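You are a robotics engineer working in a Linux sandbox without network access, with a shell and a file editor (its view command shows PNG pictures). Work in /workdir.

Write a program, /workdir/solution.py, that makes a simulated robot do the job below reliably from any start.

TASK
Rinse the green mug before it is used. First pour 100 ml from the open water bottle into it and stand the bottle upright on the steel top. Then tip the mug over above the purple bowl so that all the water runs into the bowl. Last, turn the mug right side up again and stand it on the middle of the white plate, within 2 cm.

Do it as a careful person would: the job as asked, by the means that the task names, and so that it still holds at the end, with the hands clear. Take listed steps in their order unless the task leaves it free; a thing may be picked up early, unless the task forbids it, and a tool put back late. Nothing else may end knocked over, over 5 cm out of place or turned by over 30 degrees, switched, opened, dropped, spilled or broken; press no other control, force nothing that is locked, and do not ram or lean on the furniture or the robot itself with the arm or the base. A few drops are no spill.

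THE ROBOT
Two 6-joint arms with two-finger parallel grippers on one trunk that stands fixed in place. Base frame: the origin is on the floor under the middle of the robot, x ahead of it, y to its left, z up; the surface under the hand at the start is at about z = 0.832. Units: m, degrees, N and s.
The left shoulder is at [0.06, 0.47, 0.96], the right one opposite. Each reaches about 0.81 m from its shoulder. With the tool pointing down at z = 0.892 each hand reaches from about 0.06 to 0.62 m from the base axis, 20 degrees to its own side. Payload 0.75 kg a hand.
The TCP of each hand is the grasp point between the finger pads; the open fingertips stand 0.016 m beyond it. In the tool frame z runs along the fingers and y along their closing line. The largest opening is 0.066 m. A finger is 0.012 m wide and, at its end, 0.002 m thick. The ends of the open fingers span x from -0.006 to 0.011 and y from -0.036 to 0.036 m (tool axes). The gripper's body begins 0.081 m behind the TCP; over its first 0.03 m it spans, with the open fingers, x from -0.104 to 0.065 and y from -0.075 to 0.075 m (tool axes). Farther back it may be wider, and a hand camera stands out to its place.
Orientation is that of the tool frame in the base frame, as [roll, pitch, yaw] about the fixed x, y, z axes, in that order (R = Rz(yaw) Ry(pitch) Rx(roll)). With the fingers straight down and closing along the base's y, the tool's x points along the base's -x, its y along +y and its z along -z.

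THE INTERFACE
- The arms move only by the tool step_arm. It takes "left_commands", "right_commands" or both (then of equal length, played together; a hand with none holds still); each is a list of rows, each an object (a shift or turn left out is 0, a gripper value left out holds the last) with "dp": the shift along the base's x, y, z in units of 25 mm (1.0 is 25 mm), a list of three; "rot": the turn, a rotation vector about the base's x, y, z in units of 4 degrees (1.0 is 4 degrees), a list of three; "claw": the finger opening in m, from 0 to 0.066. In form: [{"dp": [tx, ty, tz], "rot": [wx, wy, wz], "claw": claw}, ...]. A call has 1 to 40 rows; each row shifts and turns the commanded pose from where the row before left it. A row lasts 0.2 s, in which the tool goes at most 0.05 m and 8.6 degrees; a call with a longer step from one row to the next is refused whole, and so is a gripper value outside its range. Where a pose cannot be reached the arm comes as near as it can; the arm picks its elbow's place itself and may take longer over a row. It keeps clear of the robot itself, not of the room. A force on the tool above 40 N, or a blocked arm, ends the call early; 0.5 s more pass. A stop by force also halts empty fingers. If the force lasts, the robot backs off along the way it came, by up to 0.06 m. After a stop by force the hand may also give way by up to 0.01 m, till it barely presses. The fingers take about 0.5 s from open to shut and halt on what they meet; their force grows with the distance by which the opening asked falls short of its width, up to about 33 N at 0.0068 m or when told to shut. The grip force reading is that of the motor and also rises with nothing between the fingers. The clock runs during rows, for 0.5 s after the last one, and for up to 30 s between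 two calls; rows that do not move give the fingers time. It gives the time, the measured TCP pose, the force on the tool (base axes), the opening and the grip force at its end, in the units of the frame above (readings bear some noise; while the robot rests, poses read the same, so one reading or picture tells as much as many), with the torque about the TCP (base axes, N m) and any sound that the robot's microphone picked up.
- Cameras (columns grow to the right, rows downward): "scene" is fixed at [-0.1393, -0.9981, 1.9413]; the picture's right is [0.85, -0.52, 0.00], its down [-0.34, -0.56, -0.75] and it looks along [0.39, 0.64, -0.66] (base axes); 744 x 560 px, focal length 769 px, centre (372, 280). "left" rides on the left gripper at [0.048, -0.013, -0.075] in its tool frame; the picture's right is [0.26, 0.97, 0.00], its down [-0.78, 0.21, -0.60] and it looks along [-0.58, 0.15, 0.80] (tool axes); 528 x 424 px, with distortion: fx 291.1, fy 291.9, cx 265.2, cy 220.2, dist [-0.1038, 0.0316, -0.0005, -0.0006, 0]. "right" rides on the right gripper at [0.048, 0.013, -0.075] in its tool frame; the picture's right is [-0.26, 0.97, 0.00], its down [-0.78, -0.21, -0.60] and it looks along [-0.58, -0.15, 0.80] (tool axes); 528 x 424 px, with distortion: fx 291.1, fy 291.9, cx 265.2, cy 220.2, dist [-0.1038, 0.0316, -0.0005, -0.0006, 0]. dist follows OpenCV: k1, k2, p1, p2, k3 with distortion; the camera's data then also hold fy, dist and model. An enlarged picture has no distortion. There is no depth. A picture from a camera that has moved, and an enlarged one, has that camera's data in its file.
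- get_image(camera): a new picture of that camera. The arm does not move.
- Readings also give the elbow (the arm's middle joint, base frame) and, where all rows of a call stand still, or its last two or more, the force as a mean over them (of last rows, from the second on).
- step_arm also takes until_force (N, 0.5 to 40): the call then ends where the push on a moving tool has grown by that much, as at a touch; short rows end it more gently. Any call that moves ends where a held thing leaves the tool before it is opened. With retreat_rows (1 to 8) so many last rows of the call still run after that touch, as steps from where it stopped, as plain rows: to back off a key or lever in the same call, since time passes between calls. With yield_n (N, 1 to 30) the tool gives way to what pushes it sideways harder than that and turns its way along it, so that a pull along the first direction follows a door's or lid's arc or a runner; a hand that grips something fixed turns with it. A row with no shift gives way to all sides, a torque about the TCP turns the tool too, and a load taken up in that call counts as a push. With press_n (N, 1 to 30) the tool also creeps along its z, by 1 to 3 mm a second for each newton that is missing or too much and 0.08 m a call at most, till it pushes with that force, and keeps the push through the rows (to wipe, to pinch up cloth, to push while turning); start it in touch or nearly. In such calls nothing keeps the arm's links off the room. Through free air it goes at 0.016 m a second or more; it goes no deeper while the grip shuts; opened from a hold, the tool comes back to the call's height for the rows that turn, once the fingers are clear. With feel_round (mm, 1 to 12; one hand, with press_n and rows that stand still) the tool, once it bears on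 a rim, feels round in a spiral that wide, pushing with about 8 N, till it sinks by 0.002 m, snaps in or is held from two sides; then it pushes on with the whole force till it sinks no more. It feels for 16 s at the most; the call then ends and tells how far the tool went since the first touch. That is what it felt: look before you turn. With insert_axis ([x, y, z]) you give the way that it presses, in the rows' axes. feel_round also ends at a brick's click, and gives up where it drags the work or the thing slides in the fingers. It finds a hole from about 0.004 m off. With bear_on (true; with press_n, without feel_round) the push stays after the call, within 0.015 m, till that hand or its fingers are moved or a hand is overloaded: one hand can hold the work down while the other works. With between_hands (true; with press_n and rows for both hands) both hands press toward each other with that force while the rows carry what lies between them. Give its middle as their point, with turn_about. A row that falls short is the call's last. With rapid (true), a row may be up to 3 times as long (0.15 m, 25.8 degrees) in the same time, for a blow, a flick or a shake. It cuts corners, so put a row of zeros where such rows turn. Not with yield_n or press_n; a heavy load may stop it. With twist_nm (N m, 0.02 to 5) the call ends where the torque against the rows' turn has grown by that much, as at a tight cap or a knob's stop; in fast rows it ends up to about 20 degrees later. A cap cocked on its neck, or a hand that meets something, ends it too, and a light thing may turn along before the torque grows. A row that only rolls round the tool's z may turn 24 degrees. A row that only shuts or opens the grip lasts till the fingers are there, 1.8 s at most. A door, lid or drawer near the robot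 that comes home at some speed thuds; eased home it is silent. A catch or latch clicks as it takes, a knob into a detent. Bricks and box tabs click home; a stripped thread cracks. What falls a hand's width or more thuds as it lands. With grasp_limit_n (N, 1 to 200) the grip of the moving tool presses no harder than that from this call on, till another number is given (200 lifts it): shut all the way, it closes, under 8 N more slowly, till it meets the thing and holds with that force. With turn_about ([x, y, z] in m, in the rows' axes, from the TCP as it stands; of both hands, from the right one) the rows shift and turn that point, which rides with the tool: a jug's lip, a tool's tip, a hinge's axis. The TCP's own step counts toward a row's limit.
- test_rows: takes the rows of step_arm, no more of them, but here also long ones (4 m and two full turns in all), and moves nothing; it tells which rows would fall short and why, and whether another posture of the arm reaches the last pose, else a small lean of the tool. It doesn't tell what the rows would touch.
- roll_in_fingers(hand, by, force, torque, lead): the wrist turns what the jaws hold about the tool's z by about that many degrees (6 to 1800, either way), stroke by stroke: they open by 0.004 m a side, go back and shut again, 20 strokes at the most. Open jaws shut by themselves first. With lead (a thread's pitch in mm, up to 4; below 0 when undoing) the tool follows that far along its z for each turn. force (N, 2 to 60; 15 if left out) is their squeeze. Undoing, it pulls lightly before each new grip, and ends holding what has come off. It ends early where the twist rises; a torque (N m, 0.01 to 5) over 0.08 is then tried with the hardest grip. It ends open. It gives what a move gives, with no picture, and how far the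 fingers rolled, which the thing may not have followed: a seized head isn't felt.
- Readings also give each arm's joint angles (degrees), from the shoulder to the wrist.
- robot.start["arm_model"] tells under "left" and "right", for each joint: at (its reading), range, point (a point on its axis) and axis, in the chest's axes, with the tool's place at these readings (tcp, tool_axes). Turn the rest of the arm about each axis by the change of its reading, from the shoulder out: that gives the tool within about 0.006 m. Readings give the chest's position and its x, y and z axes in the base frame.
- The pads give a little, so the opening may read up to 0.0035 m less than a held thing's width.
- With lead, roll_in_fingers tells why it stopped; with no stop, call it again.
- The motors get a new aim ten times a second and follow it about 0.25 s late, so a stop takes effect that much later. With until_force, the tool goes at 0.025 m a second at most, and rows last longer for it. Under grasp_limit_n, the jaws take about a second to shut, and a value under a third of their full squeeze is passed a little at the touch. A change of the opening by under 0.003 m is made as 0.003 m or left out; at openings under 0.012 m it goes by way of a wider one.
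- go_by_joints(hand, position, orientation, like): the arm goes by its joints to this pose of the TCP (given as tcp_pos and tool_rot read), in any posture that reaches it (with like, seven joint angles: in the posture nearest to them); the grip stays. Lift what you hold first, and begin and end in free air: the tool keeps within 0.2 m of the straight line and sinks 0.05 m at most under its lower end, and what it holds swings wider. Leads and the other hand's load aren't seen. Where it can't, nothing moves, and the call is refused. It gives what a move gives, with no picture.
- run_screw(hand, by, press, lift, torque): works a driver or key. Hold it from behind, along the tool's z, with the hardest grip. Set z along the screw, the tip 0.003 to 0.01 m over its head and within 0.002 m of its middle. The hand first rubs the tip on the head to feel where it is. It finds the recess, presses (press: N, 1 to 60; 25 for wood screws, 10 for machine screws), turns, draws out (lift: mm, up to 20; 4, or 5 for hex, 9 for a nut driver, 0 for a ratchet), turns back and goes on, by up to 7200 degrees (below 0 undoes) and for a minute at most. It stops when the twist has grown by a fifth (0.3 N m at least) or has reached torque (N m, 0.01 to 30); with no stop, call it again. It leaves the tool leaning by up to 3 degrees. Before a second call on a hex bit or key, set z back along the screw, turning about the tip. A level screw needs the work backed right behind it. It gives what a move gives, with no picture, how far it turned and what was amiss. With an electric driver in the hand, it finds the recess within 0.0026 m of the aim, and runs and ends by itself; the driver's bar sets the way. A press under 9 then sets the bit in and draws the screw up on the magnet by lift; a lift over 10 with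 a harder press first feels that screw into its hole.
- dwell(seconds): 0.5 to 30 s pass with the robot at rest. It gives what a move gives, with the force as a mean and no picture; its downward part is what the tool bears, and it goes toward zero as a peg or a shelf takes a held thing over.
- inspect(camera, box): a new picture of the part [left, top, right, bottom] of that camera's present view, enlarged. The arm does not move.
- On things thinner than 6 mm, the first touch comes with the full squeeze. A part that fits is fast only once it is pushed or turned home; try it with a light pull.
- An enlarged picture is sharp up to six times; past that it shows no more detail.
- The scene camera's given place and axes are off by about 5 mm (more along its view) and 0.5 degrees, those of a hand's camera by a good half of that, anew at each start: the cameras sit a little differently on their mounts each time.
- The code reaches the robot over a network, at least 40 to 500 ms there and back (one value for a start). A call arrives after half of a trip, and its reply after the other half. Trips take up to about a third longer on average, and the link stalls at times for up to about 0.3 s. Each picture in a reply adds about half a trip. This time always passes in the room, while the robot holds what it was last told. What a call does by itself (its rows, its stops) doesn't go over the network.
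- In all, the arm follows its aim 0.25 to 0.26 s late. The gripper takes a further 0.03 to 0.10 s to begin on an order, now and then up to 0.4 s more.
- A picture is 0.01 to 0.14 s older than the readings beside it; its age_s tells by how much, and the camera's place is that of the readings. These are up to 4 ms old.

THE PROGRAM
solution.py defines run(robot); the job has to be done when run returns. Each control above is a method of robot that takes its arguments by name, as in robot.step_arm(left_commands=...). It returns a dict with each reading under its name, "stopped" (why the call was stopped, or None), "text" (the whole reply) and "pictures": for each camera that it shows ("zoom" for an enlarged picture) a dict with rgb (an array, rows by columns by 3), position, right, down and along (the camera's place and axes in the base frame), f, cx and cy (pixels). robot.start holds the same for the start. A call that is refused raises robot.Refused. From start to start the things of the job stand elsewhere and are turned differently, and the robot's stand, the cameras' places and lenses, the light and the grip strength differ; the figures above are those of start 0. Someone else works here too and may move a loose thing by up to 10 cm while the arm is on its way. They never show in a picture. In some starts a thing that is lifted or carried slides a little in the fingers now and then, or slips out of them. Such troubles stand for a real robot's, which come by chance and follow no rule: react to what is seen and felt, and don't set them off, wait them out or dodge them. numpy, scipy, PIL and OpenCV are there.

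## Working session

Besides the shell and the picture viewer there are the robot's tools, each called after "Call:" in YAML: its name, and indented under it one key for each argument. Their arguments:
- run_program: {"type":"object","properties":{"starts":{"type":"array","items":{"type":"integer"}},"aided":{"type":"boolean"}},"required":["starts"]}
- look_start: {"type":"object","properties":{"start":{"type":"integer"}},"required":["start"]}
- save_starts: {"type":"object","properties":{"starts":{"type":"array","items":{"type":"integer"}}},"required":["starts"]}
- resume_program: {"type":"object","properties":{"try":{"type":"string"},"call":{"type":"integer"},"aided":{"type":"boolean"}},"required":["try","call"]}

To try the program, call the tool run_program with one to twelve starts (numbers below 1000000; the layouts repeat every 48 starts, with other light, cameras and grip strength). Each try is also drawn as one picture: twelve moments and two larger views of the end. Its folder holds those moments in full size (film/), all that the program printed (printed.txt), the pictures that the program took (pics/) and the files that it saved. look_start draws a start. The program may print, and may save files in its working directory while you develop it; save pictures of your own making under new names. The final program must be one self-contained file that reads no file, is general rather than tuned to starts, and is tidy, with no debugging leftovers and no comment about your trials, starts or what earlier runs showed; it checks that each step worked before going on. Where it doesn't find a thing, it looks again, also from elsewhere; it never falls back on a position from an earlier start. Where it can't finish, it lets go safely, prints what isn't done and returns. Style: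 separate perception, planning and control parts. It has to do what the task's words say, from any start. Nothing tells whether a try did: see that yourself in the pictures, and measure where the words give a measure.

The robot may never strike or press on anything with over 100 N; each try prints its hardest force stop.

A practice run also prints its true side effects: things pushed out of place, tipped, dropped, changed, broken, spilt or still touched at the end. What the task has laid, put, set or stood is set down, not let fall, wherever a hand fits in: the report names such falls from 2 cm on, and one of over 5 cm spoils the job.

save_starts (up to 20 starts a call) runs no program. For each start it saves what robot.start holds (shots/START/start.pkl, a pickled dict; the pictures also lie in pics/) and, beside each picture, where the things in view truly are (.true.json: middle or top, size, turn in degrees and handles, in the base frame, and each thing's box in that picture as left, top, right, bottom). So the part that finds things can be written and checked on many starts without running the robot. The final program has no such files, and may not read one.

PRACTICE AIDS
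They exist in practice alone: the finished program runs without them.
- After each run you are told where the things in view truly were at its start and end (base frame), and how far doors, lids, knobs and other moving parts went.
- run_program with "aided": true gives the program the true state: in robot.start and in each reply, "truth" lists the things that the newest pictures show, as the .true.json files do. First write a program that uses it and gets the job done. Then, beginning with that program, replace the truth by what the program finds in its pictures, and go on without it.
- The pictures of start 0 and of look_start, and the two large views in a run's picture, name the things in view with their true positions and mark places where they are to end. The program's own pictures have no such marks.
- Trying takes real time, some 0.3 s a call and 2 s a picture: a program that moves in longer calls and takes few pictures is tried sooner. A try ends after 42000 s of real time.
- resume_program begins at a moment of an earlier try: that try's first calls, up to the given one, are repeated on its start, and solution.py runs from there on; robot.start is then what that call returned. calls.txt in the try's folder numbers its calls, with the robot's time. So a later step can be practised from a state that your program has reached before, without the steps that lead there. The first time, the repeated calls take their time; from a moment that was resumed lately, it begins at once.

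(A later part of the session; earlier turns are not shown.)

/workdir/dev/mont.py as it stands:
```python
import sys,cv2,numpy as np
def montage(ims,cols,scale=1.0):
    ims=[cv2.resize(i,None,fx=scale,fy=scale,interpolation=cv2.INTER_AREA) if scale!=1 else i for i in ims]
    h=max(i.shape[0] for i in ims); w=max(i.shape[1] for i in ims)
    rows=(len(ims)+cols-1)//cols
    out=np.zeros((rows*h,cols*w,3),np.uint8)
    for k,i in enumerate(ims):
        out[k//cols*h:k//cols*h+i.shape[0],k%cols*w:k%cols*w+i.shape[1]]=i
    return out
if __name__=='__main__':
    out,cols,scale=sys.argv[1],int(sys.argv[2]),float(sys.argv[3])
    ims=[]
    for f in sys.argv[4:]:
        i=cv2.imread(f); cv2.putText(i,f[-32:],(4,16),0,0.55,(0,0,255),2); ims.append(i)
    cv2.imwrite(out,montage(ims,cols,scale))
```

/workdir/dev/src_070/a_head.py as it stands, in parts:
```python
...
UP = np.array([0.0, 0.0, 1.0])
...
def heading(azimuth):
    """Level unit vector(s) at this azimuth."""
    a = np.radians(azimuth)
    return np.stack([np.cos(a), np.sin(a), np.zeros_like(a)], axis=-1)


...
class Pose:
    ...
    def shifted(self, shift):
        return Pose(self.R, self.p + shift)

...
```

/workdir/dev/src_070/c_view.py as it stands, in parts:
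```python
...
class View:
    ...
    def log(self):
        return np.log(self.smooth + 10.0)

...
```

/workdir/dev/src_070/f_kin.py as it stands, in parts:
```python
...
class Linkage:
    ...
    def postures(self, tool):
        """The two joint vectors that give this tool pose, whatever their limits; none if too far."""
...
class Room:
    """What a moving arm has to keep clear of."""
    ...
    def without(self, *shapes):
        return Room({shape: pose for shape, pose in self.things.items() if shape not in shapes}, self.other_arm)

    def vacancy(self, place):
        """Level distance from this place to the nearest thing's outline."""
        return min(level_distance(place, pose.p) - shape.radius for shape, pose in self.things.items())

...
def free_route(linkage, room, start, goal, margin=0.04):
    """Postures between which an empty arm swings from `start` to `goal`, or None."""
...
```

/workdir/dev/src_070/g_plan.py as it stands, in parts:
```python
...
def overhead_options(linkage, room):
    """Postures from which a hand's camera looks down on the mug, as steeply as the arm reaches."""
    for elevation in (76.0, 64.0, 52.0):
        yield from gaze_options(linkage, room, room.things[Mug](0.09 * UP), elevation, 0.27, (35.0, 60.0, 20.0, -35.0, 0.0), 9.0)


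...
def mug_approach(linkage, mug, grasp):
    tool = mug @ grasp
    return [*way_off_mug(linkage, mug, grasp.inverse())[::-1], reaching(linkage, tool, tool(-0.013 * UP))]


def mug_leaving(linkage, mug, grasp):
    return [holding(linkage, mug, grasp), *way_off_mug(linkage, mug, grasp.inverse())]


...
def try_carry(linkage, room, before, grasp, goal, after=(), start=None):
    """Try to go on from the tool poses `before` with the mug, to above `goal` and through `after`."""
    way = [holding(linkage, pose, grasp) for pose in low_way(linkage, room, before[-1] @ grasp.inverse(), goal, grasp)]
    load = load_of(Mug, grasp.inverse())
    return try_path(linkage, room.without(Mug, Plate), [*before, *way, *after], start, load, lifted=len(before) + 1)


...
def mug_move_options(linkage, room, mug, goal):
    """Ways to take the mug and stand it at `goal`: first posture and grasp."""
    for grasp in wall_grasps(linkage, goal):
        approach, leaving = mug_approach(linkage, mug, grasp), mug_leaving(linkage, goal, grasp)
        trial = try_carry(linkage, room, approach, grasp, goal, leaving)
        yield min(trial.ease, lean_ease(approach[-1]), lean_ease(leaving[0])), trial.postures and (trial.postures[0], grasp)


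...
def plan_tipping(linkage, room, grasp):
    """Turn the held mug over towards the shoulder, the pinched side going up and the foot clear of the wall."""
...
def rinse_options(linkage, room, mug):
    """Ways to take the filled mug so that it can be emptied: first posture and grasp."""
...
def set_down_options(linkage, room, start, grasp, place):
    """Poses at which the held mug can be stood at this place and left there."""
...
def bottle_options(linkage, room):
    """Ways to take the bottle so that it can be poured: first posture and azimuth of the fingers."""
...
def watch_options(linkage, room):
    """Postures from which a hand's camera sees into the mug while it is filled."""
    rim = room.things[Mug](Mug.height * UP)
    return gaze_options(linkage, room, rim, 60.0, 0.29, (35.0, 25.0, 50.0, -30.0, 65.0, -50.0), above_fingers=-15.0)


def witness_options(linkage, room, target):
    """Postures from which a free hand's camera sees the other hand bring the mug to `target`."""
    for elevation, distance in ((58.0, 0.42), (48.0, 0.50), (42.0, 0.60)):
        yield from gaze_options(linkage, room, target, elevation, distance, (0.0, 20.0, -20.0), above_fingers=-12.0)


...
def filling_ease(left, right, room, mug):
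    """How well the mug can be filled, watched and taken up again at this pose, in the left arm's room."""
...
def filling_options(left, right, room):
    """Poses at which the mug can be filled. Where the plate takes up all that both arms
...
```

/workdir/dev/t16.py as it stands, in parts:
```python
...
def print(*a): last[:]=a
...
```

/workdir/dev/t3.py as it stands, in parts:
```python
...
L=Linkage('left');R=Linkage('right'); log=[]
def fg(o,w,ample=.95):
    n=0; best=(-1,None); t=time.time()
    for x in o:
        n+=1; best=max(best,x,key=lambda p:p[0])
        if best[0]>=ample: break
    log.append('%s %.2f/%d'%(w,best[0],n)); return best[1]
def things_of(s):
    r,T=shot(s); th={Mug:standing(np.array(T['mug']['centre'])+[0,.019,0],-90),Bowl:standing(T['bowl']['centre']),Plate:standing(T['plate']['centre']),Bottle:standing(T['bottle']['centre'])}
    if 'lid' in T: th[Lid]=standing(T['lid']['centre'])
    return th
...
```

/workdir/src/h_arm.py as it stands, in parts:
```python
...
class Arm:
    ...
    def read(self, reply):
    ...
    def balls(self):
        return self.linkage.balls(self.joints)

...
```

```bash
cd /workdir; cat dev/t3.py; cat src/e_find.py
```

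```text
exec(open('/workdir/dev/base.py').read())
import builtins
L=Linkage('left');R=Linkage('right'); log=[]
def fg(o,w,ample=.95):
    n=0; best=(-1,None); t=time.time()
    for x in o:
        n+=1; best=max(best,x,key=lambda p:p[0])
        if best[0]>=ample: break
    log.append('%s %.2f/%d'%(w,best[0],n)); return best[1]
def things_of(s):
    r,T=shot(s); th={Mug:standing(np.array(T['mug']['centre'])+[0,.019,0],-90),Bowl:standing(T['bowl']['centre']),Plate:standing(T['plate']['centre']),Bottle:standing(T['bottle']['centre'])}
    if 'lid' in T: th[Lid]=standing(T['lid']['centre'])
    return th
def gs(g): return '%d/%d'%(azimuth_of(g.p),wrap(g.yaw-azimuth_of(g.p)))
if __name__=='__main__':
  for s in eval(sys.argv[1]):
    t=time.time(); th=things_of(s); HOME=np.array([35.1,24.5,33,0,123,60.1]); room=Room(th,R.balls(HOME)); log.clear()
    g=fg(filling_options(L,R,room),'place')
    if g is None: print(s,log); continue
    mv=fg(mug_move_options(L,room,th[Mug],g),'move'); th[Mug]=g; room=Room(th,R.balls(HOME))
    w=fg(watch_options(L,room),'watch'); b=fg(bottle_options(R,Room(th,L.balls(w))),'bot'); p=fg(pour_options(R,Room(th,L.balls(w))),'pour'); ri=fg(rinse_options(L,room,g),'rinse',.5); x=''
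    if ri:
        tp=plan_tipping(L,room,ri[1]); q=try_carry(L,room,mug_approach(L,g,ri[1]),ri[1],tp.beside).postures[-1]
        up=joint_line(q,tp.forth[0],step=1.5); log.append('rise %.2f/%d'%(min(room.without(Mug).clearance(placed(load_of(Mug,ri[1].inverse()),L.tool(u)),False) for u in up)/.02,len(up)))
        if abs(q-tp.forth[0]).max()>40: log.append('JUMP 0/%s'%(q-tp.forth[0]))
        room=Room(th,R.balls(fg(witness_options(R,Room(th,L.balls(q)),th[Plate](.065*UP)),'wit')))
        sd=fg(set_down_options(L,room,q,ri[1],th[Plate](.009*UP)),'set',.8); x=sd and 'lean %d'%(180-holding(L,sd,ri[1]).tilt)+' steps %d span %.2f'%(len(low_way(L,room,g,tp.beside,ri[1])),L.span_at(q))
    print(s,g.p,round(level_distance(g.p,L.shoulder),2),mv and gs(mv[1]),ri and gs(ri[1]),x,*[l for l in log if float(l.split()[1].split('/')[0])<.95],'%.0fs'%(time.time()-t))


# ======================================================================================
# Perception: finding things
# ======================================================================================

def lattice(low, high, step):
    axes = [np.arange(a, b + 1e-9, c) for a, b, c in zip(low, high, np.broadcast_to(step, 3))]
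    return np.stack(np.meshgrid(*axes, indexing="ij"), axis=-1).reshape(-1, 3)


def contrast_scores(view, contrasts, places, R, stride=1):
    """For each place, how well all of these contrasts show in the picture (1 at best)."""
    towards = (view.camera.p - places) @ R
    towards = unit(towards * [1, 1, 0] + 1e-9)
    frames = np.stack([towards, np.cross(UP, towards), np.broadcast_to(UP, towards.shape)], axis=1) @ R.T
    scores = []
    for contrast in contrasts:
        image = getattr(view, contrast.image)
        inner = view.project(places[:, None] + contrast.inner[::stride] @ frames)
        shown, outside = view.shows(inner), np.median(image[::4, ::4])
        if contrast.outer is not None:
            outer = view.project(places[:, None] + contrast.outer[::stride] @ frames)
            shown, outside = shown & view.shows(outer), view.sample(image, outer)
        fall = (view.sample(image, inner) - outside) / contrast.strength
        merit = 0.9 * np.clip(fall, -1, 1) + 0.033 * np.clip(fall, -3, 3)
        scores.append(np.sum(merit * shown, axis=1) / np.maximum(shown.sum(axis=1), 0.7 * shown.shape[1]))
    return np.exp(np.mean(np.log(np.maximum(scores, 0.01)), axis=0))


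def candidates(view, shape, places, R=np.eye(3), count=8, least=0.25):
    """The likeliest distinct poses of a thing among these places, best first."""
    uv = view.project(places + R[:, 2] * shape.height)
    margin = 0.3 * view.size * (shape.radius > 0.1)
    places = places[np.all((uv > -margin) & (uv < view.size + margin), axis=1)]
    if len(places) == 0:
        return []
    looks = shape.contrasts()
    places = np.concatenate([places[np.argsort(-contrast_scores(view, look, places, R, stride=3))[:1200]] for look in looks])
    scores, found = np.max([contrast_scores(view, look, places, R) for look in looks], axis=0), []
    while len(found) < count and scores.max() > least:
        best = places[np.argmax(scores)]
        found.append(Pose(R, best))
        found[-1].score = scores.max()  #DBG
        scores = np.where(np.linalg.norm(places - best, axis=1) < 0.05, 0.0, scores)
    return found


def refine(view, shape, pose, shift, turn, pivot=None):
    """Fit a thing's pose to its edges. `shift` and `turn` are the leeway along and about its axes."""
    pivot = pose(shape.height * UP) if pivot is None else pivot

    def pose_at(x):
        return pose.turned(pose.R @ x[3:], pivot).shifted(pose.R @ x[:3])

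    def edges_at(x):
        return shape.edges(view, pose_at(x))

    scale = view.pixels_per_metre(pose(shape.height * UP))
    widest = np.clip(1.6 * shape.grid[0] * scale, 4.0, 60.0)
    sigma = [*np.broadcast_to(shift, 3), *(turn if np.ndim(turn) else (turn, turn, 6.0))]
    fit = fit_edges(view, edges_at, np.zeros(6), sigma, np.geomspace(widest, 3.0, 5), noise=max(0.6, 0.00025 * scale))
    return Fit(pose_at(fit.value), fit.support, fit.spread)


def at_height(view, shape, pose, z):
    """The pose slid along the line of sight until the thing's foot is at this height."""
    ray = pose(shape.height * UP) - view.camera.p
    return pose.shifted(ray * (z - pose.p[2]) / ray[2])


FINGER_CORNERS = np.array([[0.0157, 0.0124, -0.015], [0.0094, 0.0002, 0.0148],     # outward of the pad's face
                           [-0.0007, 0.0, 0.0147], [-0.0074, 0.0, -0.020]])


def finger_hulls(width):
    """Points in the tool frame whose hulls cover what the two fingers hide."""
    outline = np.array([[0.0125, -0.002, 0.018], [-0.003, -0.002, 0.018], [0.0125, 0.004, 0.018], [0.029, 0.030, -0.05],
                        [0.021, -0.002, -0.03], [-0.016, -0.002, -0.05], [-0.016, 0.03, -0.05]])
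    return [(outline + [0, width / 2, 0]) * [1, side, 1] for side in (-1, 1)]


MUG_HULLS = [np.concatenate([circle(0.0415, height, np.arange(0.0, 360.0, 15.0)) for height in (0.0, Mug.height)]),
             lattice([0.035, -0.025, 0.015], [0.081, 0.025, 0.09], [0.046, 0.05, 0.075])]      # body, and room for the handle


def mount_error(view, width):
    """How far a hand's camera sits from its given place, judged by the fingers in its picture.

    `view` is in the tool frame.
    """
    def edges_at(error):
        edges = []
        for side in (-1, 1):
            corners = (FINGER_CORNERS + [0, width / 2, 0]) * [1, side, 1] - error
            for a, b, shares, outward in ((1, 0, np.linspace(0.12, 1, 16), [0, 0, 1]), (1, 2, np.linspace(0.2, 0.8, 5), [0, -side, 0]),
                                          (2, 3, np.linspace(0.1, 1, 16), [0, -side, 0])):
                line = corners[a] + shares[:, None] * (corners[b] - corners[a])
                edges.append(Edge(line, line + 0.002 * np.array(outward), view.dark, 0.35))
        return edges

    fit = fit_edges(view, edges_at, np.zeros(3), [0.0025] * 3, (20, 12, 6, 3), noise=0.8)
    print("mount", fit.value * 1e3, fit.support)  #DBG
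    return fit.value if fit.support > 0.5 else np.zeros(3)


def handle_yaw(view, mug):
    """The mug's pose turned so that its x lies along the handle, seen from above; or None."""
    turns = np.arange(0.0, 360.0, 2.0)
    line = Mug.handle[1:5]

    def greenness(side):
        points = np.stack([mug((line + [0, side, 0]) @ rot_z(turn).T) for turn in turns])
        uv = view.project(points)
        return np.where(view.shows(uv), np.clip(view.sample(view.green, uv) / 0.4, 0.0, 1.3), 0.0).mean(axis=1)

    scores = (greenness(-0.003) + greenness(0.003) - greenness(-0.012) - greenness(0.012)) / 2
    print("    handle score", scores.max().round(2))  #DBG
    return Pose(mug.R @ rot_z(turns[np.argmax(scores)]), mug.p) if scores.max() > 0.35 else None


def bottle_from_aside(view, expected, reach):
    """Where the bottle stands, by the bearing and the width of its ring in an undistorted picture
    taken from about the ring's height; or None."""
    yellow = (view.yellow > np.median(view.yellow) + 0.4).astype(np.uint8)
    _, labels, stats, _ = cv2.connectedComponentsWithStats(cv2.morphologyEx(yellow, cv2.MORPH_OPEN, np.ones((3, 3))))
    ahead = azimuth_of(expected.p - view.camera.p)
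    for label in 1 + np.argsort(-stats[1:, cv2.CC_STAT_AREA])[:6]:
        pixels = np.argwhere(labels == label)[:, ::-1] + 0.5
        rays = np.column_stack([(pixels - view.centre) / view.focal, np.ones(len(pixels))]) @ view.camera.R.T @ rot_z(ahead)
        right, left = np.percentile(np.degrees(np.arctan2(rays[:, 1], rays[:, 0])), [0.2, 99.8])
        distance = Bottle.ring_radius / np.sin(np.radians(max(left - right, 0.5) / 2))
        rise = np.median(rays[:, 2] / np.hypot(rays[:, 0], rays[:, 1])) * (distance - 0.8 * Bottle.ring_radius)
        guess = Pose(p=view.camera.p + distance * heading(ahead + (left + right) / 2) + rise * UP - Bottle.ring)
        if np.linalg.norm(guess.p - expected.p) < reach + 0.03:
            fit = refine(view, Bottle, guess, 0.01, 4.0)
            print("  aside", guess.p, fit.value(Bottle.ring) - Bottle.ring, round(fit.support, 2))  #DBG
            place = fit.value(Bottle.ring) - Bottle.ring
            if fit.support > 0.42 and np.linalg.norm(place - expected.p) < reach:
                return Pose(p=place)
    return None


def levelled(pose, pivot):
    """The pose of a standing thing, its seeming tilt taken for an error in the hand's orientation."""
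    upright = pose.turned(np.degrees(np.cross(pose.axis, UP)), pivot)
    return standing(upright.p, upright.yaw, upright.p[2])


def gripped_mug(view, in_hand):
    """How the mug shows when it has just been gripped; `view` is in the tool frame."""
    return refine(view, HeldMug, in_hand, (0.0015, 0.0015, 0.003), 2.0, pivot=np.zeros(3)).value


def mug_slide(view, gripped):
    """The motion, in the tool frame, that the mug has made between the pads since it showed so; or None."""
    fits = [refine(view, HeldMug, gripped.shifted(-slide * gripped.axis), (0.0007, 0.0007, 0.03), 2.0, pivot=np.zeros(3))
            for slide in (0.0, 0.01, 0.022, 0.038)]
    best = max(fits, key=lambda fit: fit.support - 3.0 * fit.value.gap(gripped)[0])
    print("  held", [round(f.support, 2) for f in fits], round(best.support, 2), to_rotvec(best.value.R @ gripped.R.T).round(1), (1e3 * (best.value.p - gripped.p)).round(1))  #DBG
    draw(view, HeldMug.edges(view, best.value), "held")  #DBG
    return best.value @ gripped.inverse() if best.support > 0.3 else None


LABEL_HEIGHTS = np.arange(0.040, 0.122, 0.0005)


def label_pattern(view, bottle):
    """The level edges of the green print on a bottle at this pose, unrolled; a row for each height."""
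    near = azimuth_of(bottle.inverse()(view.camera.p)) + np.linspace(-48.0, 48.0, 64)
    uv = view.project(bottle(np.stack([circle(Bottle.radius, height, near) for height in LABEL_HEIGHTS])))
    edges = np.gradient(cv2.GaussianBlur(view.sample(view.green, uv), (0, 0), 1.5), axis=0) * view.shows(uv)
    return np.tanh(edges / 0.03)


def label_drop(first, now):
    """How far the pattern `now` lies below the pattern `first`; or None if they do not match."""
    def correlation(a, b):
        return cv2.matchTemplate(np.pad(a, ((8, 90), (8, 8))).astype(np.float32), b.astype(np.float32), cv2.TM_CCORR)

    ones = np.ones_like(first)
    match = correlation(first, now) / np.sqrt(np.maximum(correlation(first ** 2, ones) * correlation(ones, now ** 2), 1.0))
    row = np.argmax(match.max(axis=1))
    print("  label", (row - 8) / 2, round(float(match.max()), 2), round(float(match[abs(np.arange(99) - row) > 6].max()), 2))  #DBG
    return (row - 8) * (LABEL_HEIGHTS[1] - LABEL_HEIGHTS[0]) if match.max() > 0.35 else None


class WaterGauge:
    """Finds the water's edge on the mug's far wall, where a blue tint ends that a first picture lacks."""
    HEIGHTS = np.arange(-0.002, 0.075, 0.00025)

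    def __init__(self, view, mug):
        far = azimuth_of(mug.inverse()(view.camera.p)) + np.linspace(140.0, 220.0, 60)
        self.wall = mug(np.stack([circle(Mug.inner_radius(height), height, far) for height in self.HEIGHTS]))
        self.first = self.tint(view)

    def tint(self, view):
        return view.sample(view.blue, view.project(self.wall))

    def millilitres(self, view):
        """What the mug holds, or None if no new edge shows."""
        profile = np.median(self.tint(view) - self.first, axis=1)
        means = np.convolve(profile, np.full(12, 1 / 12), "valid")          # over 3 mm
        below, above = means[:-20], means[20:]                              # 2 mm are left between
        best = int(np.argmax(below - above))
        step = below[best] - above[best]
        shares = np.clip((profile[best + 8:best + 24] - above[best]) / max(step, 1e-6), 0.0, 1.0)
        level = np.interp(best + 7.5 + shares.sum(), np.arange(len(profile)), self.HEIGHTS)
        self.step, self.level = step, level  #DBG
        return Mug.millilitres(level) if step > 0.035 and level > Mug.floor_height - 0.002 else None
```

```bash
cd /workdir; cat > dev/t18.py <<'E'
exec(open('/workdir/dev/t3.py').read().split("if __name__")[0])
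LH=np.array([60.1,25.2,31.8,0,123.8,60.1]); HOME=np.array([35.1,24.5,33,0,123,60.1])
def route(name,lk,room,a,b):
    if free_route(lk,room,a,b) is None: log.append('ROUTE-%s 0/0'%name)
def case(th):
    room=Room(th,R.balls(HOME))
    o=fg(overhead_options(L,room),'over'); route('over',L,room,LH,o); q=o
    g=th[Mug]
    if filling_ease(L,R,room,g)<.6:
        g=fg(filling_options(L,R,room),'place')
        if g is None: return
        mv=fg(mug_move_options(L,room,th[Mug],g),'move'); route('move',L,room,o,mv[0])
        q=try_carry(L,room,mug_approach(L,th[Mug],mv[1]),mv[1],g,mug_leaving(L,g,mv[1]),mv[0]).postures[-1]
        th[Mug]=g; room=Room(th,R.balls(HOME))
    w=fg(watch_options(L,room),'watch'); route('watch',L,room,q,w)
    rr=Room(th,L.balls(w)); b=fg(bottle_options(R,rr),'bot')
    if b: route('bot',R,rr,HOME,b[0])
    ri=fg(rinse_options(L,room,g),'rinse',.5)
    if ri:
        route('rinse',L,room,w,ri[0])
        tp=plan_tipping(L,room,ri[1]); q=try_carry(L,room,mug_approach(L,g,ri[1]),ri[1],tp.beside).postures[-1]
        wt=fg(witness_options(R,Room(th,L.balls(q)),th[Plate](.065*UP)),'wit')
        if wt is not None: route('wit',R,Room(th,L.balls(q)),HOME,wt); room=Room(th,R.balls(wt))
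        fg(set_down_options(L,room,q,ri[1],th[Plate](.009*UP)),'set',.8)
for s in eval(sys.argv[1]):
    rng=np.random.default_rng(s); t=time.time(); th=things_of(s%48); log.clear(); common=rng.normal(0,.011,3)*[1,1,0]
    moved=eval(sys.argv[2])
    if moved:
        for _ in range(100):
            p=th[moved].shifted(rng.uniform(.04,.1)*heading(rng.uniform(0,360)))
            if Room(th).without(moved).vacancy(p.p)>moved.radius+.02+.02*(moved is Mug) and p.p[0]>.2+moved.radius and p.p[0]<.88-moved.radius and abs(p.p[1])<.46: th[moved]=p; break
    th={k:v.shifted(common+rng.normal(0,.004,3)*[1,1,0]) for k,v in th.items()}; where={k.name:v.p[:2].round(3).tolist() for k,v in th.items()}
    try: case(th)
    except Exception as e: log.append('EXC%r 0/0'%type(e).__name__)
    bad=[l for l in log if float(l.split()[1].split('/')[0])<(.1 if l[:3] in('rin','set') else .4)]
    print(s,*bad,where if bad else '','%.0fs'%(time.time()-t),flush=True)
E
export OMP_NUM_THREADS=1 OPENBLAS_NUM_THREADS=1; (python3 dev/t18.py 'range(96)' Mug > /tmp/t18a.txt 2>&1 &) ; (python3 dev/t18.py 'range(96,192)' None > /tmp/t18b.txt 2>&1 &) ; cat src/c_view.py src/d_shapes.py; cat dev/lint.py; cat dev/build.py
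```

```text
# ======================================================================================
# Perception: pictures and edge fitting
# ======================================================================================

class View:
    """One picture with its camera, and the colour maps that the finders use."""

    def __init__(self, picture, correction=Pose(), hidden=()):
        self.rgb = np.asarray(picture["rgb"], np.float32)
        axes = np.column_stack([picture["right"], picture["down"], picture["along"]])
        self.camera = correction @ Pose(Rotation.from_matrix(axes).as_matrix(), picture["position"])
        self.focal = np.array([picture["f"], picture.get("fy", picture["f"])], float)
        self.centre = np.array([picture["cx"], picture["cy"]], float)
        self.distortion = picture.get("dist")
        self.size = np.array(self.rgb.shape[1::-1])
        self.hidden = hidden                     # point sets whose hulls block the sight

    def project(self, points):
        local = (np.asarray(points, float) - self.camera.p) @ self.camera.R
        xy = local[..., :2] / np.maximum(local[..., 2:], 1e-3)
        if self.distortion is not None:
            k1, k2, p1, p2, _ = self.distortion
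            x, y = xy[..., 0], xy[..., 1]
            r2 = np.minimum(x * x + y * y, 2.0)
            tangential = np.stack([2 * p1 * x * y + p2 * (r2 + 2 * x * x),
                                   2 * p2 * x * y + p1 * (r2 + 2 * y * y)], axis=-1)
            xy = xy * (1 + k1 * r2 + k2 * r2 * r2)[..., None] + np.clip(tangential, -0.01, 0.01)
        return self.centre + self.focal * xy

    def pixels_per_metre(self, point):
        return self.focal[0] / max((point - self.camera.p) @ self.camera.axis, 0.02)

    def sample(self, image, uv):
        """Values of a map at picture places of any array shape."""
        flat = np.clip(uv, -10, 2000).reshape(-1, 2).astype(np.float32) - 0.5
        padded = np.pad(flat, ((0, -len(flat) % 512), (0, 0))).reshape(-1, 512, 2)
        values = cv2.remap(image, padded, None, cv2.INTER_LINEAR, borderMode=cv2.BORDER_REPLICATE)
        return values.reshape(-1, *image.shape[2:])[:len(flat)].reshape(*uv.shape[:-1], *image.shape[2:])

    def shows(self, uv):
        return self.sample(self.free, uv) > 0.5

    @cached_property
    def free(self):
        """1 where the picture shows the room, 0 at its border and behind the robot."""
        free = np.zeros(self.rgb.shape[:2], np.float32)
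        free[2:-2, 2:-2] = 1.0
        for points in self.hidden:
            ahead = points[(points - self.camera.p) @ self.camera.axis > 0.005]
            if len(ahead) >= 3:
                hull = cv2.convexHull(np.clip(self.project(ahead), -9000, 9000).astype(np.int32))
                cv2.fillConvexPoly(free, hull, 0.0)
        return free

    @cached_property
    def smooth(self):
        return cv2.GaussianBlur(self.rgb, (0, 0), 0.8)

    @cached_property
    def log(self):
        return np.log(self.smooth + 10.0)

    @cached_property
    def light(self):
        return self.log.mean(axis=2)

    @cached_property
    def dark(self):
        return -self.light

    @cached_property
    def pale(self):
        return self.mixed(self.smooth, 0.5, 0.0, 0.5)

    @cached_property
    def green(self):
        return self.mixed(self.log, -0.5, 1.0, -0.5)

    @cached_property
    def greenish(self):
        return np.minimum(self.green, 0.16)

    @cached_property
    def green_nearby(self):
        return cv2.dilate(self.green, cv2.getStructuringElement(cv2.MORPH_ELLIPSE, (9, 9)))

    @cached_property
    def green_paint(self):
        return self.mixed(self.smooth, -0.5, 1.0, -0.5)

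    @cached_property
    def blue(self):
        return self.mixed(self.log, -1.0, 0.0, 1.0)

    @cached_property
    def purple(self):
        return np.clip(np.minimum(self.mixed(self.log, 0.0, -1.0, 1.0), self.mixed(self.log, 2.0, -2.0, 0.0)), -0.1, 0.35)

    @cached_property
    def yellow(self):
        return np.minimum(self.mixed(self.log, 0.0, 1.0, -1.0), self.mixed(self.log, 1.0, 0.0, -1.0))

    @cached_property
    def yellow_paint(self):
        return np.minimum(self.mixed(self.smooth, 0.0, 1.0, -1.0), self.mixed(self.smooth, 1.0, 0.0, -1.0))

    @staticmethod
    def mixed(image, *weights):
        return image @ np.array(weights, np.float32)


Edge = namedtuple("Edge", "points outward image strength in_sight", defaults=[True])
Edge.__doc__ = """Model points on an edge, points just outside it, the map in which the value falls
on the way out, the fall that counts as a full edge, and which of the points can be seen."""

Fit = namedtuple("Fit", "value support spread")
Fit.__doc__ = """A fitted value, the share of the expected edge that was found on it, and the
standard deviations of the fitted parameters."""


def edge_offsets(view, edge, reach):
    """For each point of an edge: its place, the normal, the offset to the best fall, its weight."""
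    uv = view.project(edge.points)
    along = np.gradient(uv, axis=0)
    normal = unit(np.stack([along[:, 1], -along[:, 0]], axis=1) + 1e-9)
    normal *= np.where(np.sum(normal * (view.project(edge.outward) - uv), axis=1) < 0, -1.0, 1.0)[:, None]
    steps = np.arange(-np.ceil(reach) - 2, np.ceil(reach) + 2.1, 0.5)
    profile = view.sample(edge.image, uv[:, None] + steps[:, None] * normal[:, None])
    fall = (profile[:, :-6] - profile[:, 6:]) / edge.strength
    steps = steps[3:-3]
    best = np.argmax((np.minimum(fall, 1.0) + 0.2 * fall)[:, 1:-1] * (1 - 0.3 * (steps[1:-1] / steps[-1]) ** 2), axis=1) + 1
    before, peak, after = (fall[np.arange(len(uv)), best + k] for k in (-1, 0, 1))
    offset = steps[best] + 0.5 * np.clip(0.5 * (before - after) / np.minimum(before - 2 * peak + after, -1e-6), -1, 1)
    seen = view.shows(uv) & view.shows(uv + offset[:, None] * normal) & edge.in_sight
    return uv, normal, offset, np.clip(1.5 * peak - 0.5, 0.0, 1.0) * seen, seen


def fit_edges(view, edges_at, start, sigma, reaches, noise=0.6):
    """Adjust parameters until the edges `edges_at(parameters)` lie on those of the picture.

    `sigma` tells how far each parameter may be from `start`, `reaches` how many pixels are
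    searched in each round.
    """
    start, sigma = np.asarray(start, float), np.asarray(sigma, float)
    x = start.copy()

    def places(parameters):
        return view.project(np.concatenate([edge.points for edge in edges_at(parameters)]))

    for reach in reaches:
        found = [edge_offsets(view, edge, reach) for edge in edges_at(x)]
        uv, normal, offset, weight, seen = (np.concatenate(part) for part in zip(*found))
        jacobian = np.stack([np.sum((places(x + 0.01 * step) - uv) * normal, axis=1) / 0.01
                             for step in np.diag(sigma)], axis=1)
        change = np.zeros(len(x))
        for width in np.geomspace(max(reach, 1.5), max(0.25 * reach, 1.2), 6):
            trust = weight / (1 + ((offset - jacobian @ change) / width) ** 2) ** 2 / (4 * noise ** 2)
            information = jacobian.T @ (jacobian * trust[:, None]) + np.eye(len(x))
            change = np.linalg.solve(information, jacobian.T @ (trust * offset) - (x - start) / sigma)
        x = x + change * sigma
    on_edge = weight * (np.abs(offset - jacobian @ change) < 3 * noise)
    support = on_edge.sum() / max(seen.sum(), 0.35 * len(seen))
    return Fit(x, float(support), sigma * np.sqrt(np.diag(np.linalg.inv(information))))


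# ======================================================================================
# Perception: what the things look like
# ======================================================================================

Contrast = namedtuple("Contrast", "inner outer image strength")
Contrast.__doc__ = """Pairs of points, with x towards the camera, between which a map falls by about
`strength`; without outer points the fall is taken to the picture's median. A thing has a set of
contrasts for each way it can look; they tell roughly where it is, and its edges tell exactly."""


def round_edge(pose, radius, height, angles, image, strength, outward=(0.001, 0.0)):
    return Edge(pose(circle(radius, height, angles)),
                pose(circle(radius + outward[0], height + outward[1], angles)), image, strength)


class Shape:
    lean = 0.7                                   # how far it may be tilted from the pose at which it is sought


class Mug(Shape):
    """Green mug with a white inside; its handle lies along its x."""
    name, radius, height, grid, view_radius = "mug", 0.039, 0.095, (0.005, 0.005, 0.015), 0.062
    least_support = 0.55
    foot_radius = 0.037
    white_rim = (0.0376, 0.0935)                 # radius and height at which white turns green
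    handle = np.array([[0.045, 0, 0.079], [0.052, 0, 0.0805], [0.059, 0, 0.079], [0.065, 0, 0.074],
                       [0.069, 0, 0.067], [0.071, 0, 0.058]])       # upper part of its middle line
    middle = 0.009                               # from the axis, halfway to the middle of body and handle
    inner_radii, floor_height = (0.034, 0.0355), 0.0065        # inside, at the foot and at the rim

    @classmethod
    def inner_radius(cls, height):
        return np.interp(height, [0.0, cls.height], cls.inner_radii)

    @classmethod
    def millilitres(cls, level):
        return 1e6 * np.pi * cls.inner_radius(level / 2) ** 2 * max(level - cls.floor_height, 0.0)

    @classmethod
    def contrasts(cls):
        front, around = np.linspace(-75, 75, 9), np.arange(0.0, 360.0, 30.0)
        wall = np.concatenate([circle(0.0388, height, front) for height in (0.09, 0.075)])
        flanks = np.array([[0.0, side, height] for height in (0.05, 0.065, 0.08) for side in (-1, 1)])
        from_aside = [Contrast(wall, None, "green", 0.4),
                      Contrast(wall, circle(0.026, 0.095, np.tile(front, 2)), "green", 0.4),
                      Contrast(flanks * [1, 0.033, 1] + [0.02, 0, 0], flanks * [1, 0.049, 1], "green", 0.3),
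                      Contrast(circle(0.032, 0.095, around), circle(0.039, 0.085, 0 * around), "pale", 40.0)]
        from_above = [Contrast(circle(0.0385, 0.093, around), circle(radius, 0.093, around), "green_nearby", 0.15)
                      for radius in (0.028, 0.05)]
        return [from_aside, from_above]

    @classmethod
    def flanks(cls, view, pose):
        eye = pose.inverse()(view.camera.p)
        flare = (cls.radius - cls.foot_radius) / cls.height
        heights = np.linspace(0.012, 0.088, 20)[:, None]
        grazing = (cls.foot_radius + eye[2] * flare) / np.hypot(eye[0], eye[1])
        for side in (-1, 1):
            angle = azimuth_of(eye) + side * np.degrees(np.arccos(min(grazing, 1.0)))
            wall = (cls.foot_radius + flare * heights) * heading(angle) + heights * UP
            yield Edge(pose(wall), pose(wall + 0.001 * heading(angle)), view.green_paint, 10.0, grazing < 0.6)

    @classmethod
    def edges(cls, view, pose):
        return [round_edge(pose, *cls.white_rim, np.arange(0.0, 360.0, 4.0), view.pale, 30.0), *cls.flanks(view, pose)]


class MugBody(Mug):
    """The mug known by its green outside alone, for when a hand hides and shades its mouth."""
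    view_radius, least_support, lean = 0.1, 0.45, 4.0
    radius, foot_radius, white_rim = 0.0395, 0.0375, (0.0381, 0.0935)      # from afar, blur widens the green

    @classmethod
    def contrasts(cls):
        front = np.linspace(-60, 60, 9)
        foot = Contrast(circle(0.037, 0.014, front), circle(0.043, -0.008, front), "green", 0.3)
        return [[*super().contrasts()[0][:3], foot]]

    @classmethod
    def edges(cls, view, pose):
        near = azimuth_of(pose.inverse()(view.camera.p)) + np.linspace(-75, 75, 30)
        return [round_edge(pose, *cls.white_rim, near, view.green, 0.2, (-0.001, 0.0)),
                round_edge(pose, cls.foot_radius - 0.001, 0.001, near, view.green_paint, 10.0), *cls.flanks(view, pose)]


class HeldMug(Mug):
    """The mug as the hand that holds it sees it, in the tool frame: the rim in front of the fingers."""

    @classmethod
    def edges(cls, view, pose):
        near = azimuth_of(pose.inverse()(view.camera.p)) + np.linspace(-80, 80, 120)
        rim = round_edge(pose, *cls.white_rim, near, view.greenish, 0.08, (-0.001, 0.0))
        return [rim._replace(in_sight=rim.points[:, 0] > 0.012)]


class Bowl(Shape):
    name, radius, height, grid, view_radius = "bowl", 0.108, 0.095, (0.008, 0.008, 0.015), 0.135
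    least_support = 0.45

    @classmethod
    def contrasts(cls):
        far, near = np.linspace(80, 280, 16), np.linspace(-60, 60, 6)
        return [[Contrast(circle(0.098, 0.095, far), circle(0.118, 0.095, far), "purple", 0.3),
                 Contrast(circle(0.085, 0.095, near), None, "purple", 0.3)]]

    @classmethod
    def edges(cls, view, pose):
        """The rim, wherever the outer wall does not show beside it."""
        eye, around = pose.inverse()(view.camera.p) - cls.height * UP, np.arange(0.0, 360.0, 3.0)
        rim = round_edge(pose, cls.radius, cls.height - 0.002, around, view.purple, 0.2)
        return [rim._replace(in_sight=heading(around) @ eye - cls.radius < 0.4 * eye[2])]


class Plate(Shape):
    name, radius, height, grid, view_radius = "plate", 0.134, 0.025, (0.008, 0.008, 0.015), 0.16
    least_support = 0.38
    well_height = 0.0075

    @classmethod
    def contrasts(cls):
        around = np.arange(0.0, 360.0, 15.0)
        return [[Contrast(circle(0.125, 0.024, around), circle(0.143, 0.025, around), "light", 0.3),
                 Contrast(circle(0.08, 0.012, around[::2]), None, "light", 0.3)]]

    @classmethod
    def edges(cls, view, pose):
        return [round_edge(pose, cls.radius, cls.height - 0.002, np.arange(0.0, 360.0, 3.0), view.smooth[..., 2].copy(), 25.0)]


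class Lid(Shape):
    name, radius, height, grid = "lid", 0.016, 0.013, 0.004

    @classmethod
    def contrasts(cls):
        around = np.arange(0.0, 360.0, 45.0)
        return [[Contrast(circle(0.003, 0.013, around), None, "yellow", 0.8),
                 Contrast(circle(0.011, 0.013, around), circle(0.028, 0.008, around), "yellow", 0.8)]]


class Bottle(Shape):
    """Clear bottle, known by the yellow ring round its neck."""
    name, radius, height, grid, view_radius = "bottle", 0.032, 0.213, (0.003, 0.003, 0.015), 0.045
    least_support = 0.55
    ring_radius, ring_heights = 0.0155, (0.1972, 0.2008)
    ring = 0.199 * UP
    mouth_radius = 0.012

    @classmethod
    def contrasts(cls):
        near = np.linspace(-120, 120, 12)
        ring = circle(0.0145, 0.199, near)
        return [[Contrast(ring, None, "yellow", 0.5),
                 Contrast(ring, circle(0.022, 0.193, near), "yellow", 0.4),
                 Contrast(ring, circle(0.004, 0.207, near), "yellow", 0.4)]]

    @classmethod
    def edges(cls, view, pose):
        eye = pose.inverse()(view.camera.p) - cls.ring
        towards, distance = azimuth_of(eye), np.hypot(eye[0], eye[1])
        low, high = cls.ring_heights
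        steep, far = bool(eye[2] > 0.55 * distance), np.linspace(92, 130, 8)
        from_above = [round_edge(pose, cls.ring_radius, height, towards + angles, view.yellow_paint, 25.0)
                      for height, angles in ((low, np.linspace(-88, 88, 30)), (high, far), (high, -far))]
        from_aside = [round_edge(pose, cls.ring_radius, height, towards + np.linspace(-62, 62, 18), view.yellow, 0.3, (0.0, way))
                      for height, way in ((low, -0.001), (high, 0.001))]
        for side in (-1, 1):
            outward = heading(towards + side * np.degrees(np.arccos(min(cls.ring_radius / distance, 1.0))))
            end = cls.ring_radius * outward + np.linspace(low + 0.001, high - 0.0006, 14)[:, None] * UP
            from_aside.append(Edge(pose(end), pose(end + 0.001 * outward), view.yellow, 0.3))
        return ([edge._replace(in_sight=steep) for edge in from_above]
                + [edge._replace(in_sight=not steep) for edge in from_aside])
import ast,builtins,sys,re
src=open('/workdir/solution.py').read(); t=ast.parse(src)
defined=set(dir(builtins)); used=set(); attrs=set(); defs=set()
for n in ast.walk(t):
    if isinstance(n,ast.Name): (used if isinstance(n.ctx,ast.Load) else defined).add(n.id)
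    elif isinstance(n,(ast.FunctionDef,ast.ClassDef)): defined.add(n.name); defs.add(n.name)
    elif isinstance(n,ast.arg): defined.add(n.arg)
    elif isinstance(n,ast.alias): defined.add((n.asname or n.name).split('.')[0]); defs.add((n.asname or n.name).split('.')[0])
    elif isinstance(n,ast.ExceptHandler) and n.name: defined.add(n.name)
print('undefined',used-defined)
names=(defined-set(dir(builtins)))|{n.attr for n in ast.walk(t) if isinstance(n,ast.Attribute) and isinstance(n.ctx,ast.Store)}
print('once',[n for n in names if len(re.findall(r'\b'+n+r'\b',src))<2])
import sys,glob
final='--final' in sys.argv; extra=[a for a in sys.argv[1:] if a!='--final']
text=''.join(open(f).read() for f in sorted(glob.glob('/workdir/src/*.py')))
if final: text=''.join(l for l in text.splitlines(True) if '#DBG' not in l)
else: text+='\n\n'+open('/workdir/dev/dbg.py').read()
for f in extra: text+='\n\n'+open(f).read()
open('/workdir/solution.py','w').write(text); compile(text,'solution.py','exec'); print(len(text.splitlines()),'lines')
```

```bash
cd /workdir; grep -n -A26 "16 mm off" runs/070_start48/log.txt | cut -c1-200; cat /tmp/t18a.txt /tmp/t18b.txt | grep "/" | head -20; wc -l /tmp/t18?.txt
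```

```text
214:Trouble while trying to stand the mug on the plate: the mug stands 16 mm off the plate's middle
215-  sight scene bottle 0 0.73 0.96 fit [ 0.4531 -0.4311  0.8397] 0.2 0.91 5.8
216-  sight scene mug 0 0.67 0.64 fit [ 0.373  -0.1196  0.8429] 0.5 0.51 10.4
217-  sight scene mug 1 0.34 0.17 fit [ 0.4561 -0.4354  0.83  ] 0.2 0.18 10.0
218-  sight scene mug 3 0.25 -0.02 fit [ 0.3453 -0.1655  0.8226] 0.0 0.05 11.3
219-    plan look around 2.03
220-  sight scene mug 0 0.66 0.58 fit [ 0.372  -0.1205  0.8443] 0.6 0.55 9.3
221-  sight scene mug 1 0.34 0.18 fit [ 0.4511 -0.4363  0.8364] 0.4 0.18 7.7
222-  sight scene mug 2 0.31 -0.04 fit [ 0.4505 -0.3461  0.8249] 0.0 0.05 14.1
223-    plan look around 3.36
224-  sight left mug 0 0.77 0.66 fit [ 0.3607 -0.1196  0.8462] 1.7 0.96 0.6
225-  sight scene plate 0 0.56 0.15 fit [0.2744 0.4742 0.8314] 0.2 0.1 9.3
226-  sight scene plate 1 0.5 0.05 fit [0.2762 0.536  0.8389] 0.4 0.11 14.0
227-  sight scene plate 2 0.46 0.04 fit [0.8706 0.4798 0.8035] 0.8 0.14 3.9
228-    plan look around 2.58
229-  sight right plate 0 0.86 0.79 fit [ 0.3673 -0.1518  0.8332] 2.0 0.85 0.6
230-  sight scene bowl 0 0.89 0.84 fit [0.6711 0.1532 0.8381] 0.9 0.75 5.4
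231-    plan look at the mug 2.47
232-  sight left mug 0 0.66 0.92 fit [ 0.3632 -0.1171  0.8413] 2.2 0.97 0.3
233-    handle score 0.82
234-    plan take the mug 0.75
235-  sight left mug 0 0.68 0.68 fit [ 0.3695 -0.1096  0.8306] 8.8 0.46 0.7
236-  sight left mug 2 0.32 0.47 fit [ 0.3815 -0.1288  0.82  ] 5.3 0.07 6.3
237-  sight left mug 1 0.5 0.39 fit [ 0.3644 -0.0743  0.8786] 9.0 0.51 0.8
238-Trouble while trying to stand the mug on the plate: the mug is not where it was
239-  sight scene bottle 0 0.73 0.96 fit [ 0.4532 -0.431   0.8396] 0.2 0.91 5.8
240-  sight scene mug 0 0.66 0.63 fit [ 0.3709 -0.1216  0.8458] 0.6 0.6 7.7
 2 /tmp/t18a.txt
 2 /tmp/t18b.txt
 4 total
```

```bash
cd /workdir; cat /tmp/t18?.txt; n=$(head -234 runs/070_start48/log.txt | grep -c -E "^  (sight|held) "); echo $n; ls runs/070_start48/d0$((n+1))* runs/070_start48/d0$((n-14))*; D=runs/070_start48; python3 dev/mont.py /tmp/m130.png 3 0.7 $D/d0$((n+1))* $D/d0$((n+2))* $D/d0$((n+3))* $D/d0$((n-12))* $D/d0$((n-5))* $D/pics/000_scene.png; sed -n 240,262p $D/log.txt
```

```text
0  2s
1  2s
2  8s
96  2s
97  2s
98  7s
68
runs/070_start48/d054_mug.jpg
runs/070_start48/d069_mug.jpg
  sight scene mug 0 0.66 0.63 fit [ 0.3709 -0.1216  0.8458] 0.6 0.6 7.7
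  sight scene plate 1 0.54 0.17 fit [0.8362 0.4881 0.8524] 1.6 0.09 9.1
  sight scene plate 0 0.57 0.15 fit [0.2707 0.4671 0.8388] 0.6 0.09 10.1
  sight scene plate 4 0.45 0.01 fit [ 0.3289 -0.0095  0.8464] 0.6 0.11 5.9
    plan look around 2.58
  sight right plate 0 0.86 0.79 fit [ 0.3674 -0.1519  0.8326] 1.5 0.89 0.6
  sight scene bowl 0 0.89 0.84 fit [0.664  0.1466 0.8438] 0.6 0.76 6.4
    plan look at the mug 2.4
  sight left mug 0 0.64 0.92 fit [ 0.3639 -0.1173  0.8412] 2.1 0.98 0.3
    handle score 0.82
    plan take the mug 0.71
  sight left mug 0 0.62 0.8 fit [ 0.3647 -0.1205  0.8427] 2.0 0.92 0.3
  stage 0 off [-9.4838 -7.4322 14.4894] 3.8
    settled left [-0.4 -0.1  0.6] 0.4 1 lead [ 0.1 -0.1 -0.8 -0.   0.3  0.1]
  sight left mug 0 0.79 0.99 fit [ 0.3638 -0.1206  0.8437] 2.8 1.0 0.3
  stage 1 off [1.3339 0.0664 0.6886] 1.0
    settled left [ 0.2 -0.4 -0.4] 0.2 0 lead [-0.2 -0.1 -0.9  0.3  0.6 -0.2]
  gripped 0.0043
    track mug grip 344 err [-6.  3. -3.] tilt 21 19 at [0.36, -0.138, 0.897] w 0.0043
@@ took -114 96 0.0043 [-19.  -9.   4.] lean 19
  sight scene plate 0 0.38 0.22 fit [ 0.3427 -0.0984  0.8214] 0.7 0.15 4.8
  sight scene plate 1 0.27 0.09 fit [ 0.2695 -0.0838  0.8424] 0.3 0.09 3.1
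  sight scene plate 2 0.27 -0.1 fit [ 0.256  -0.1569  0.8301] 0.1 0.08 4.3
```

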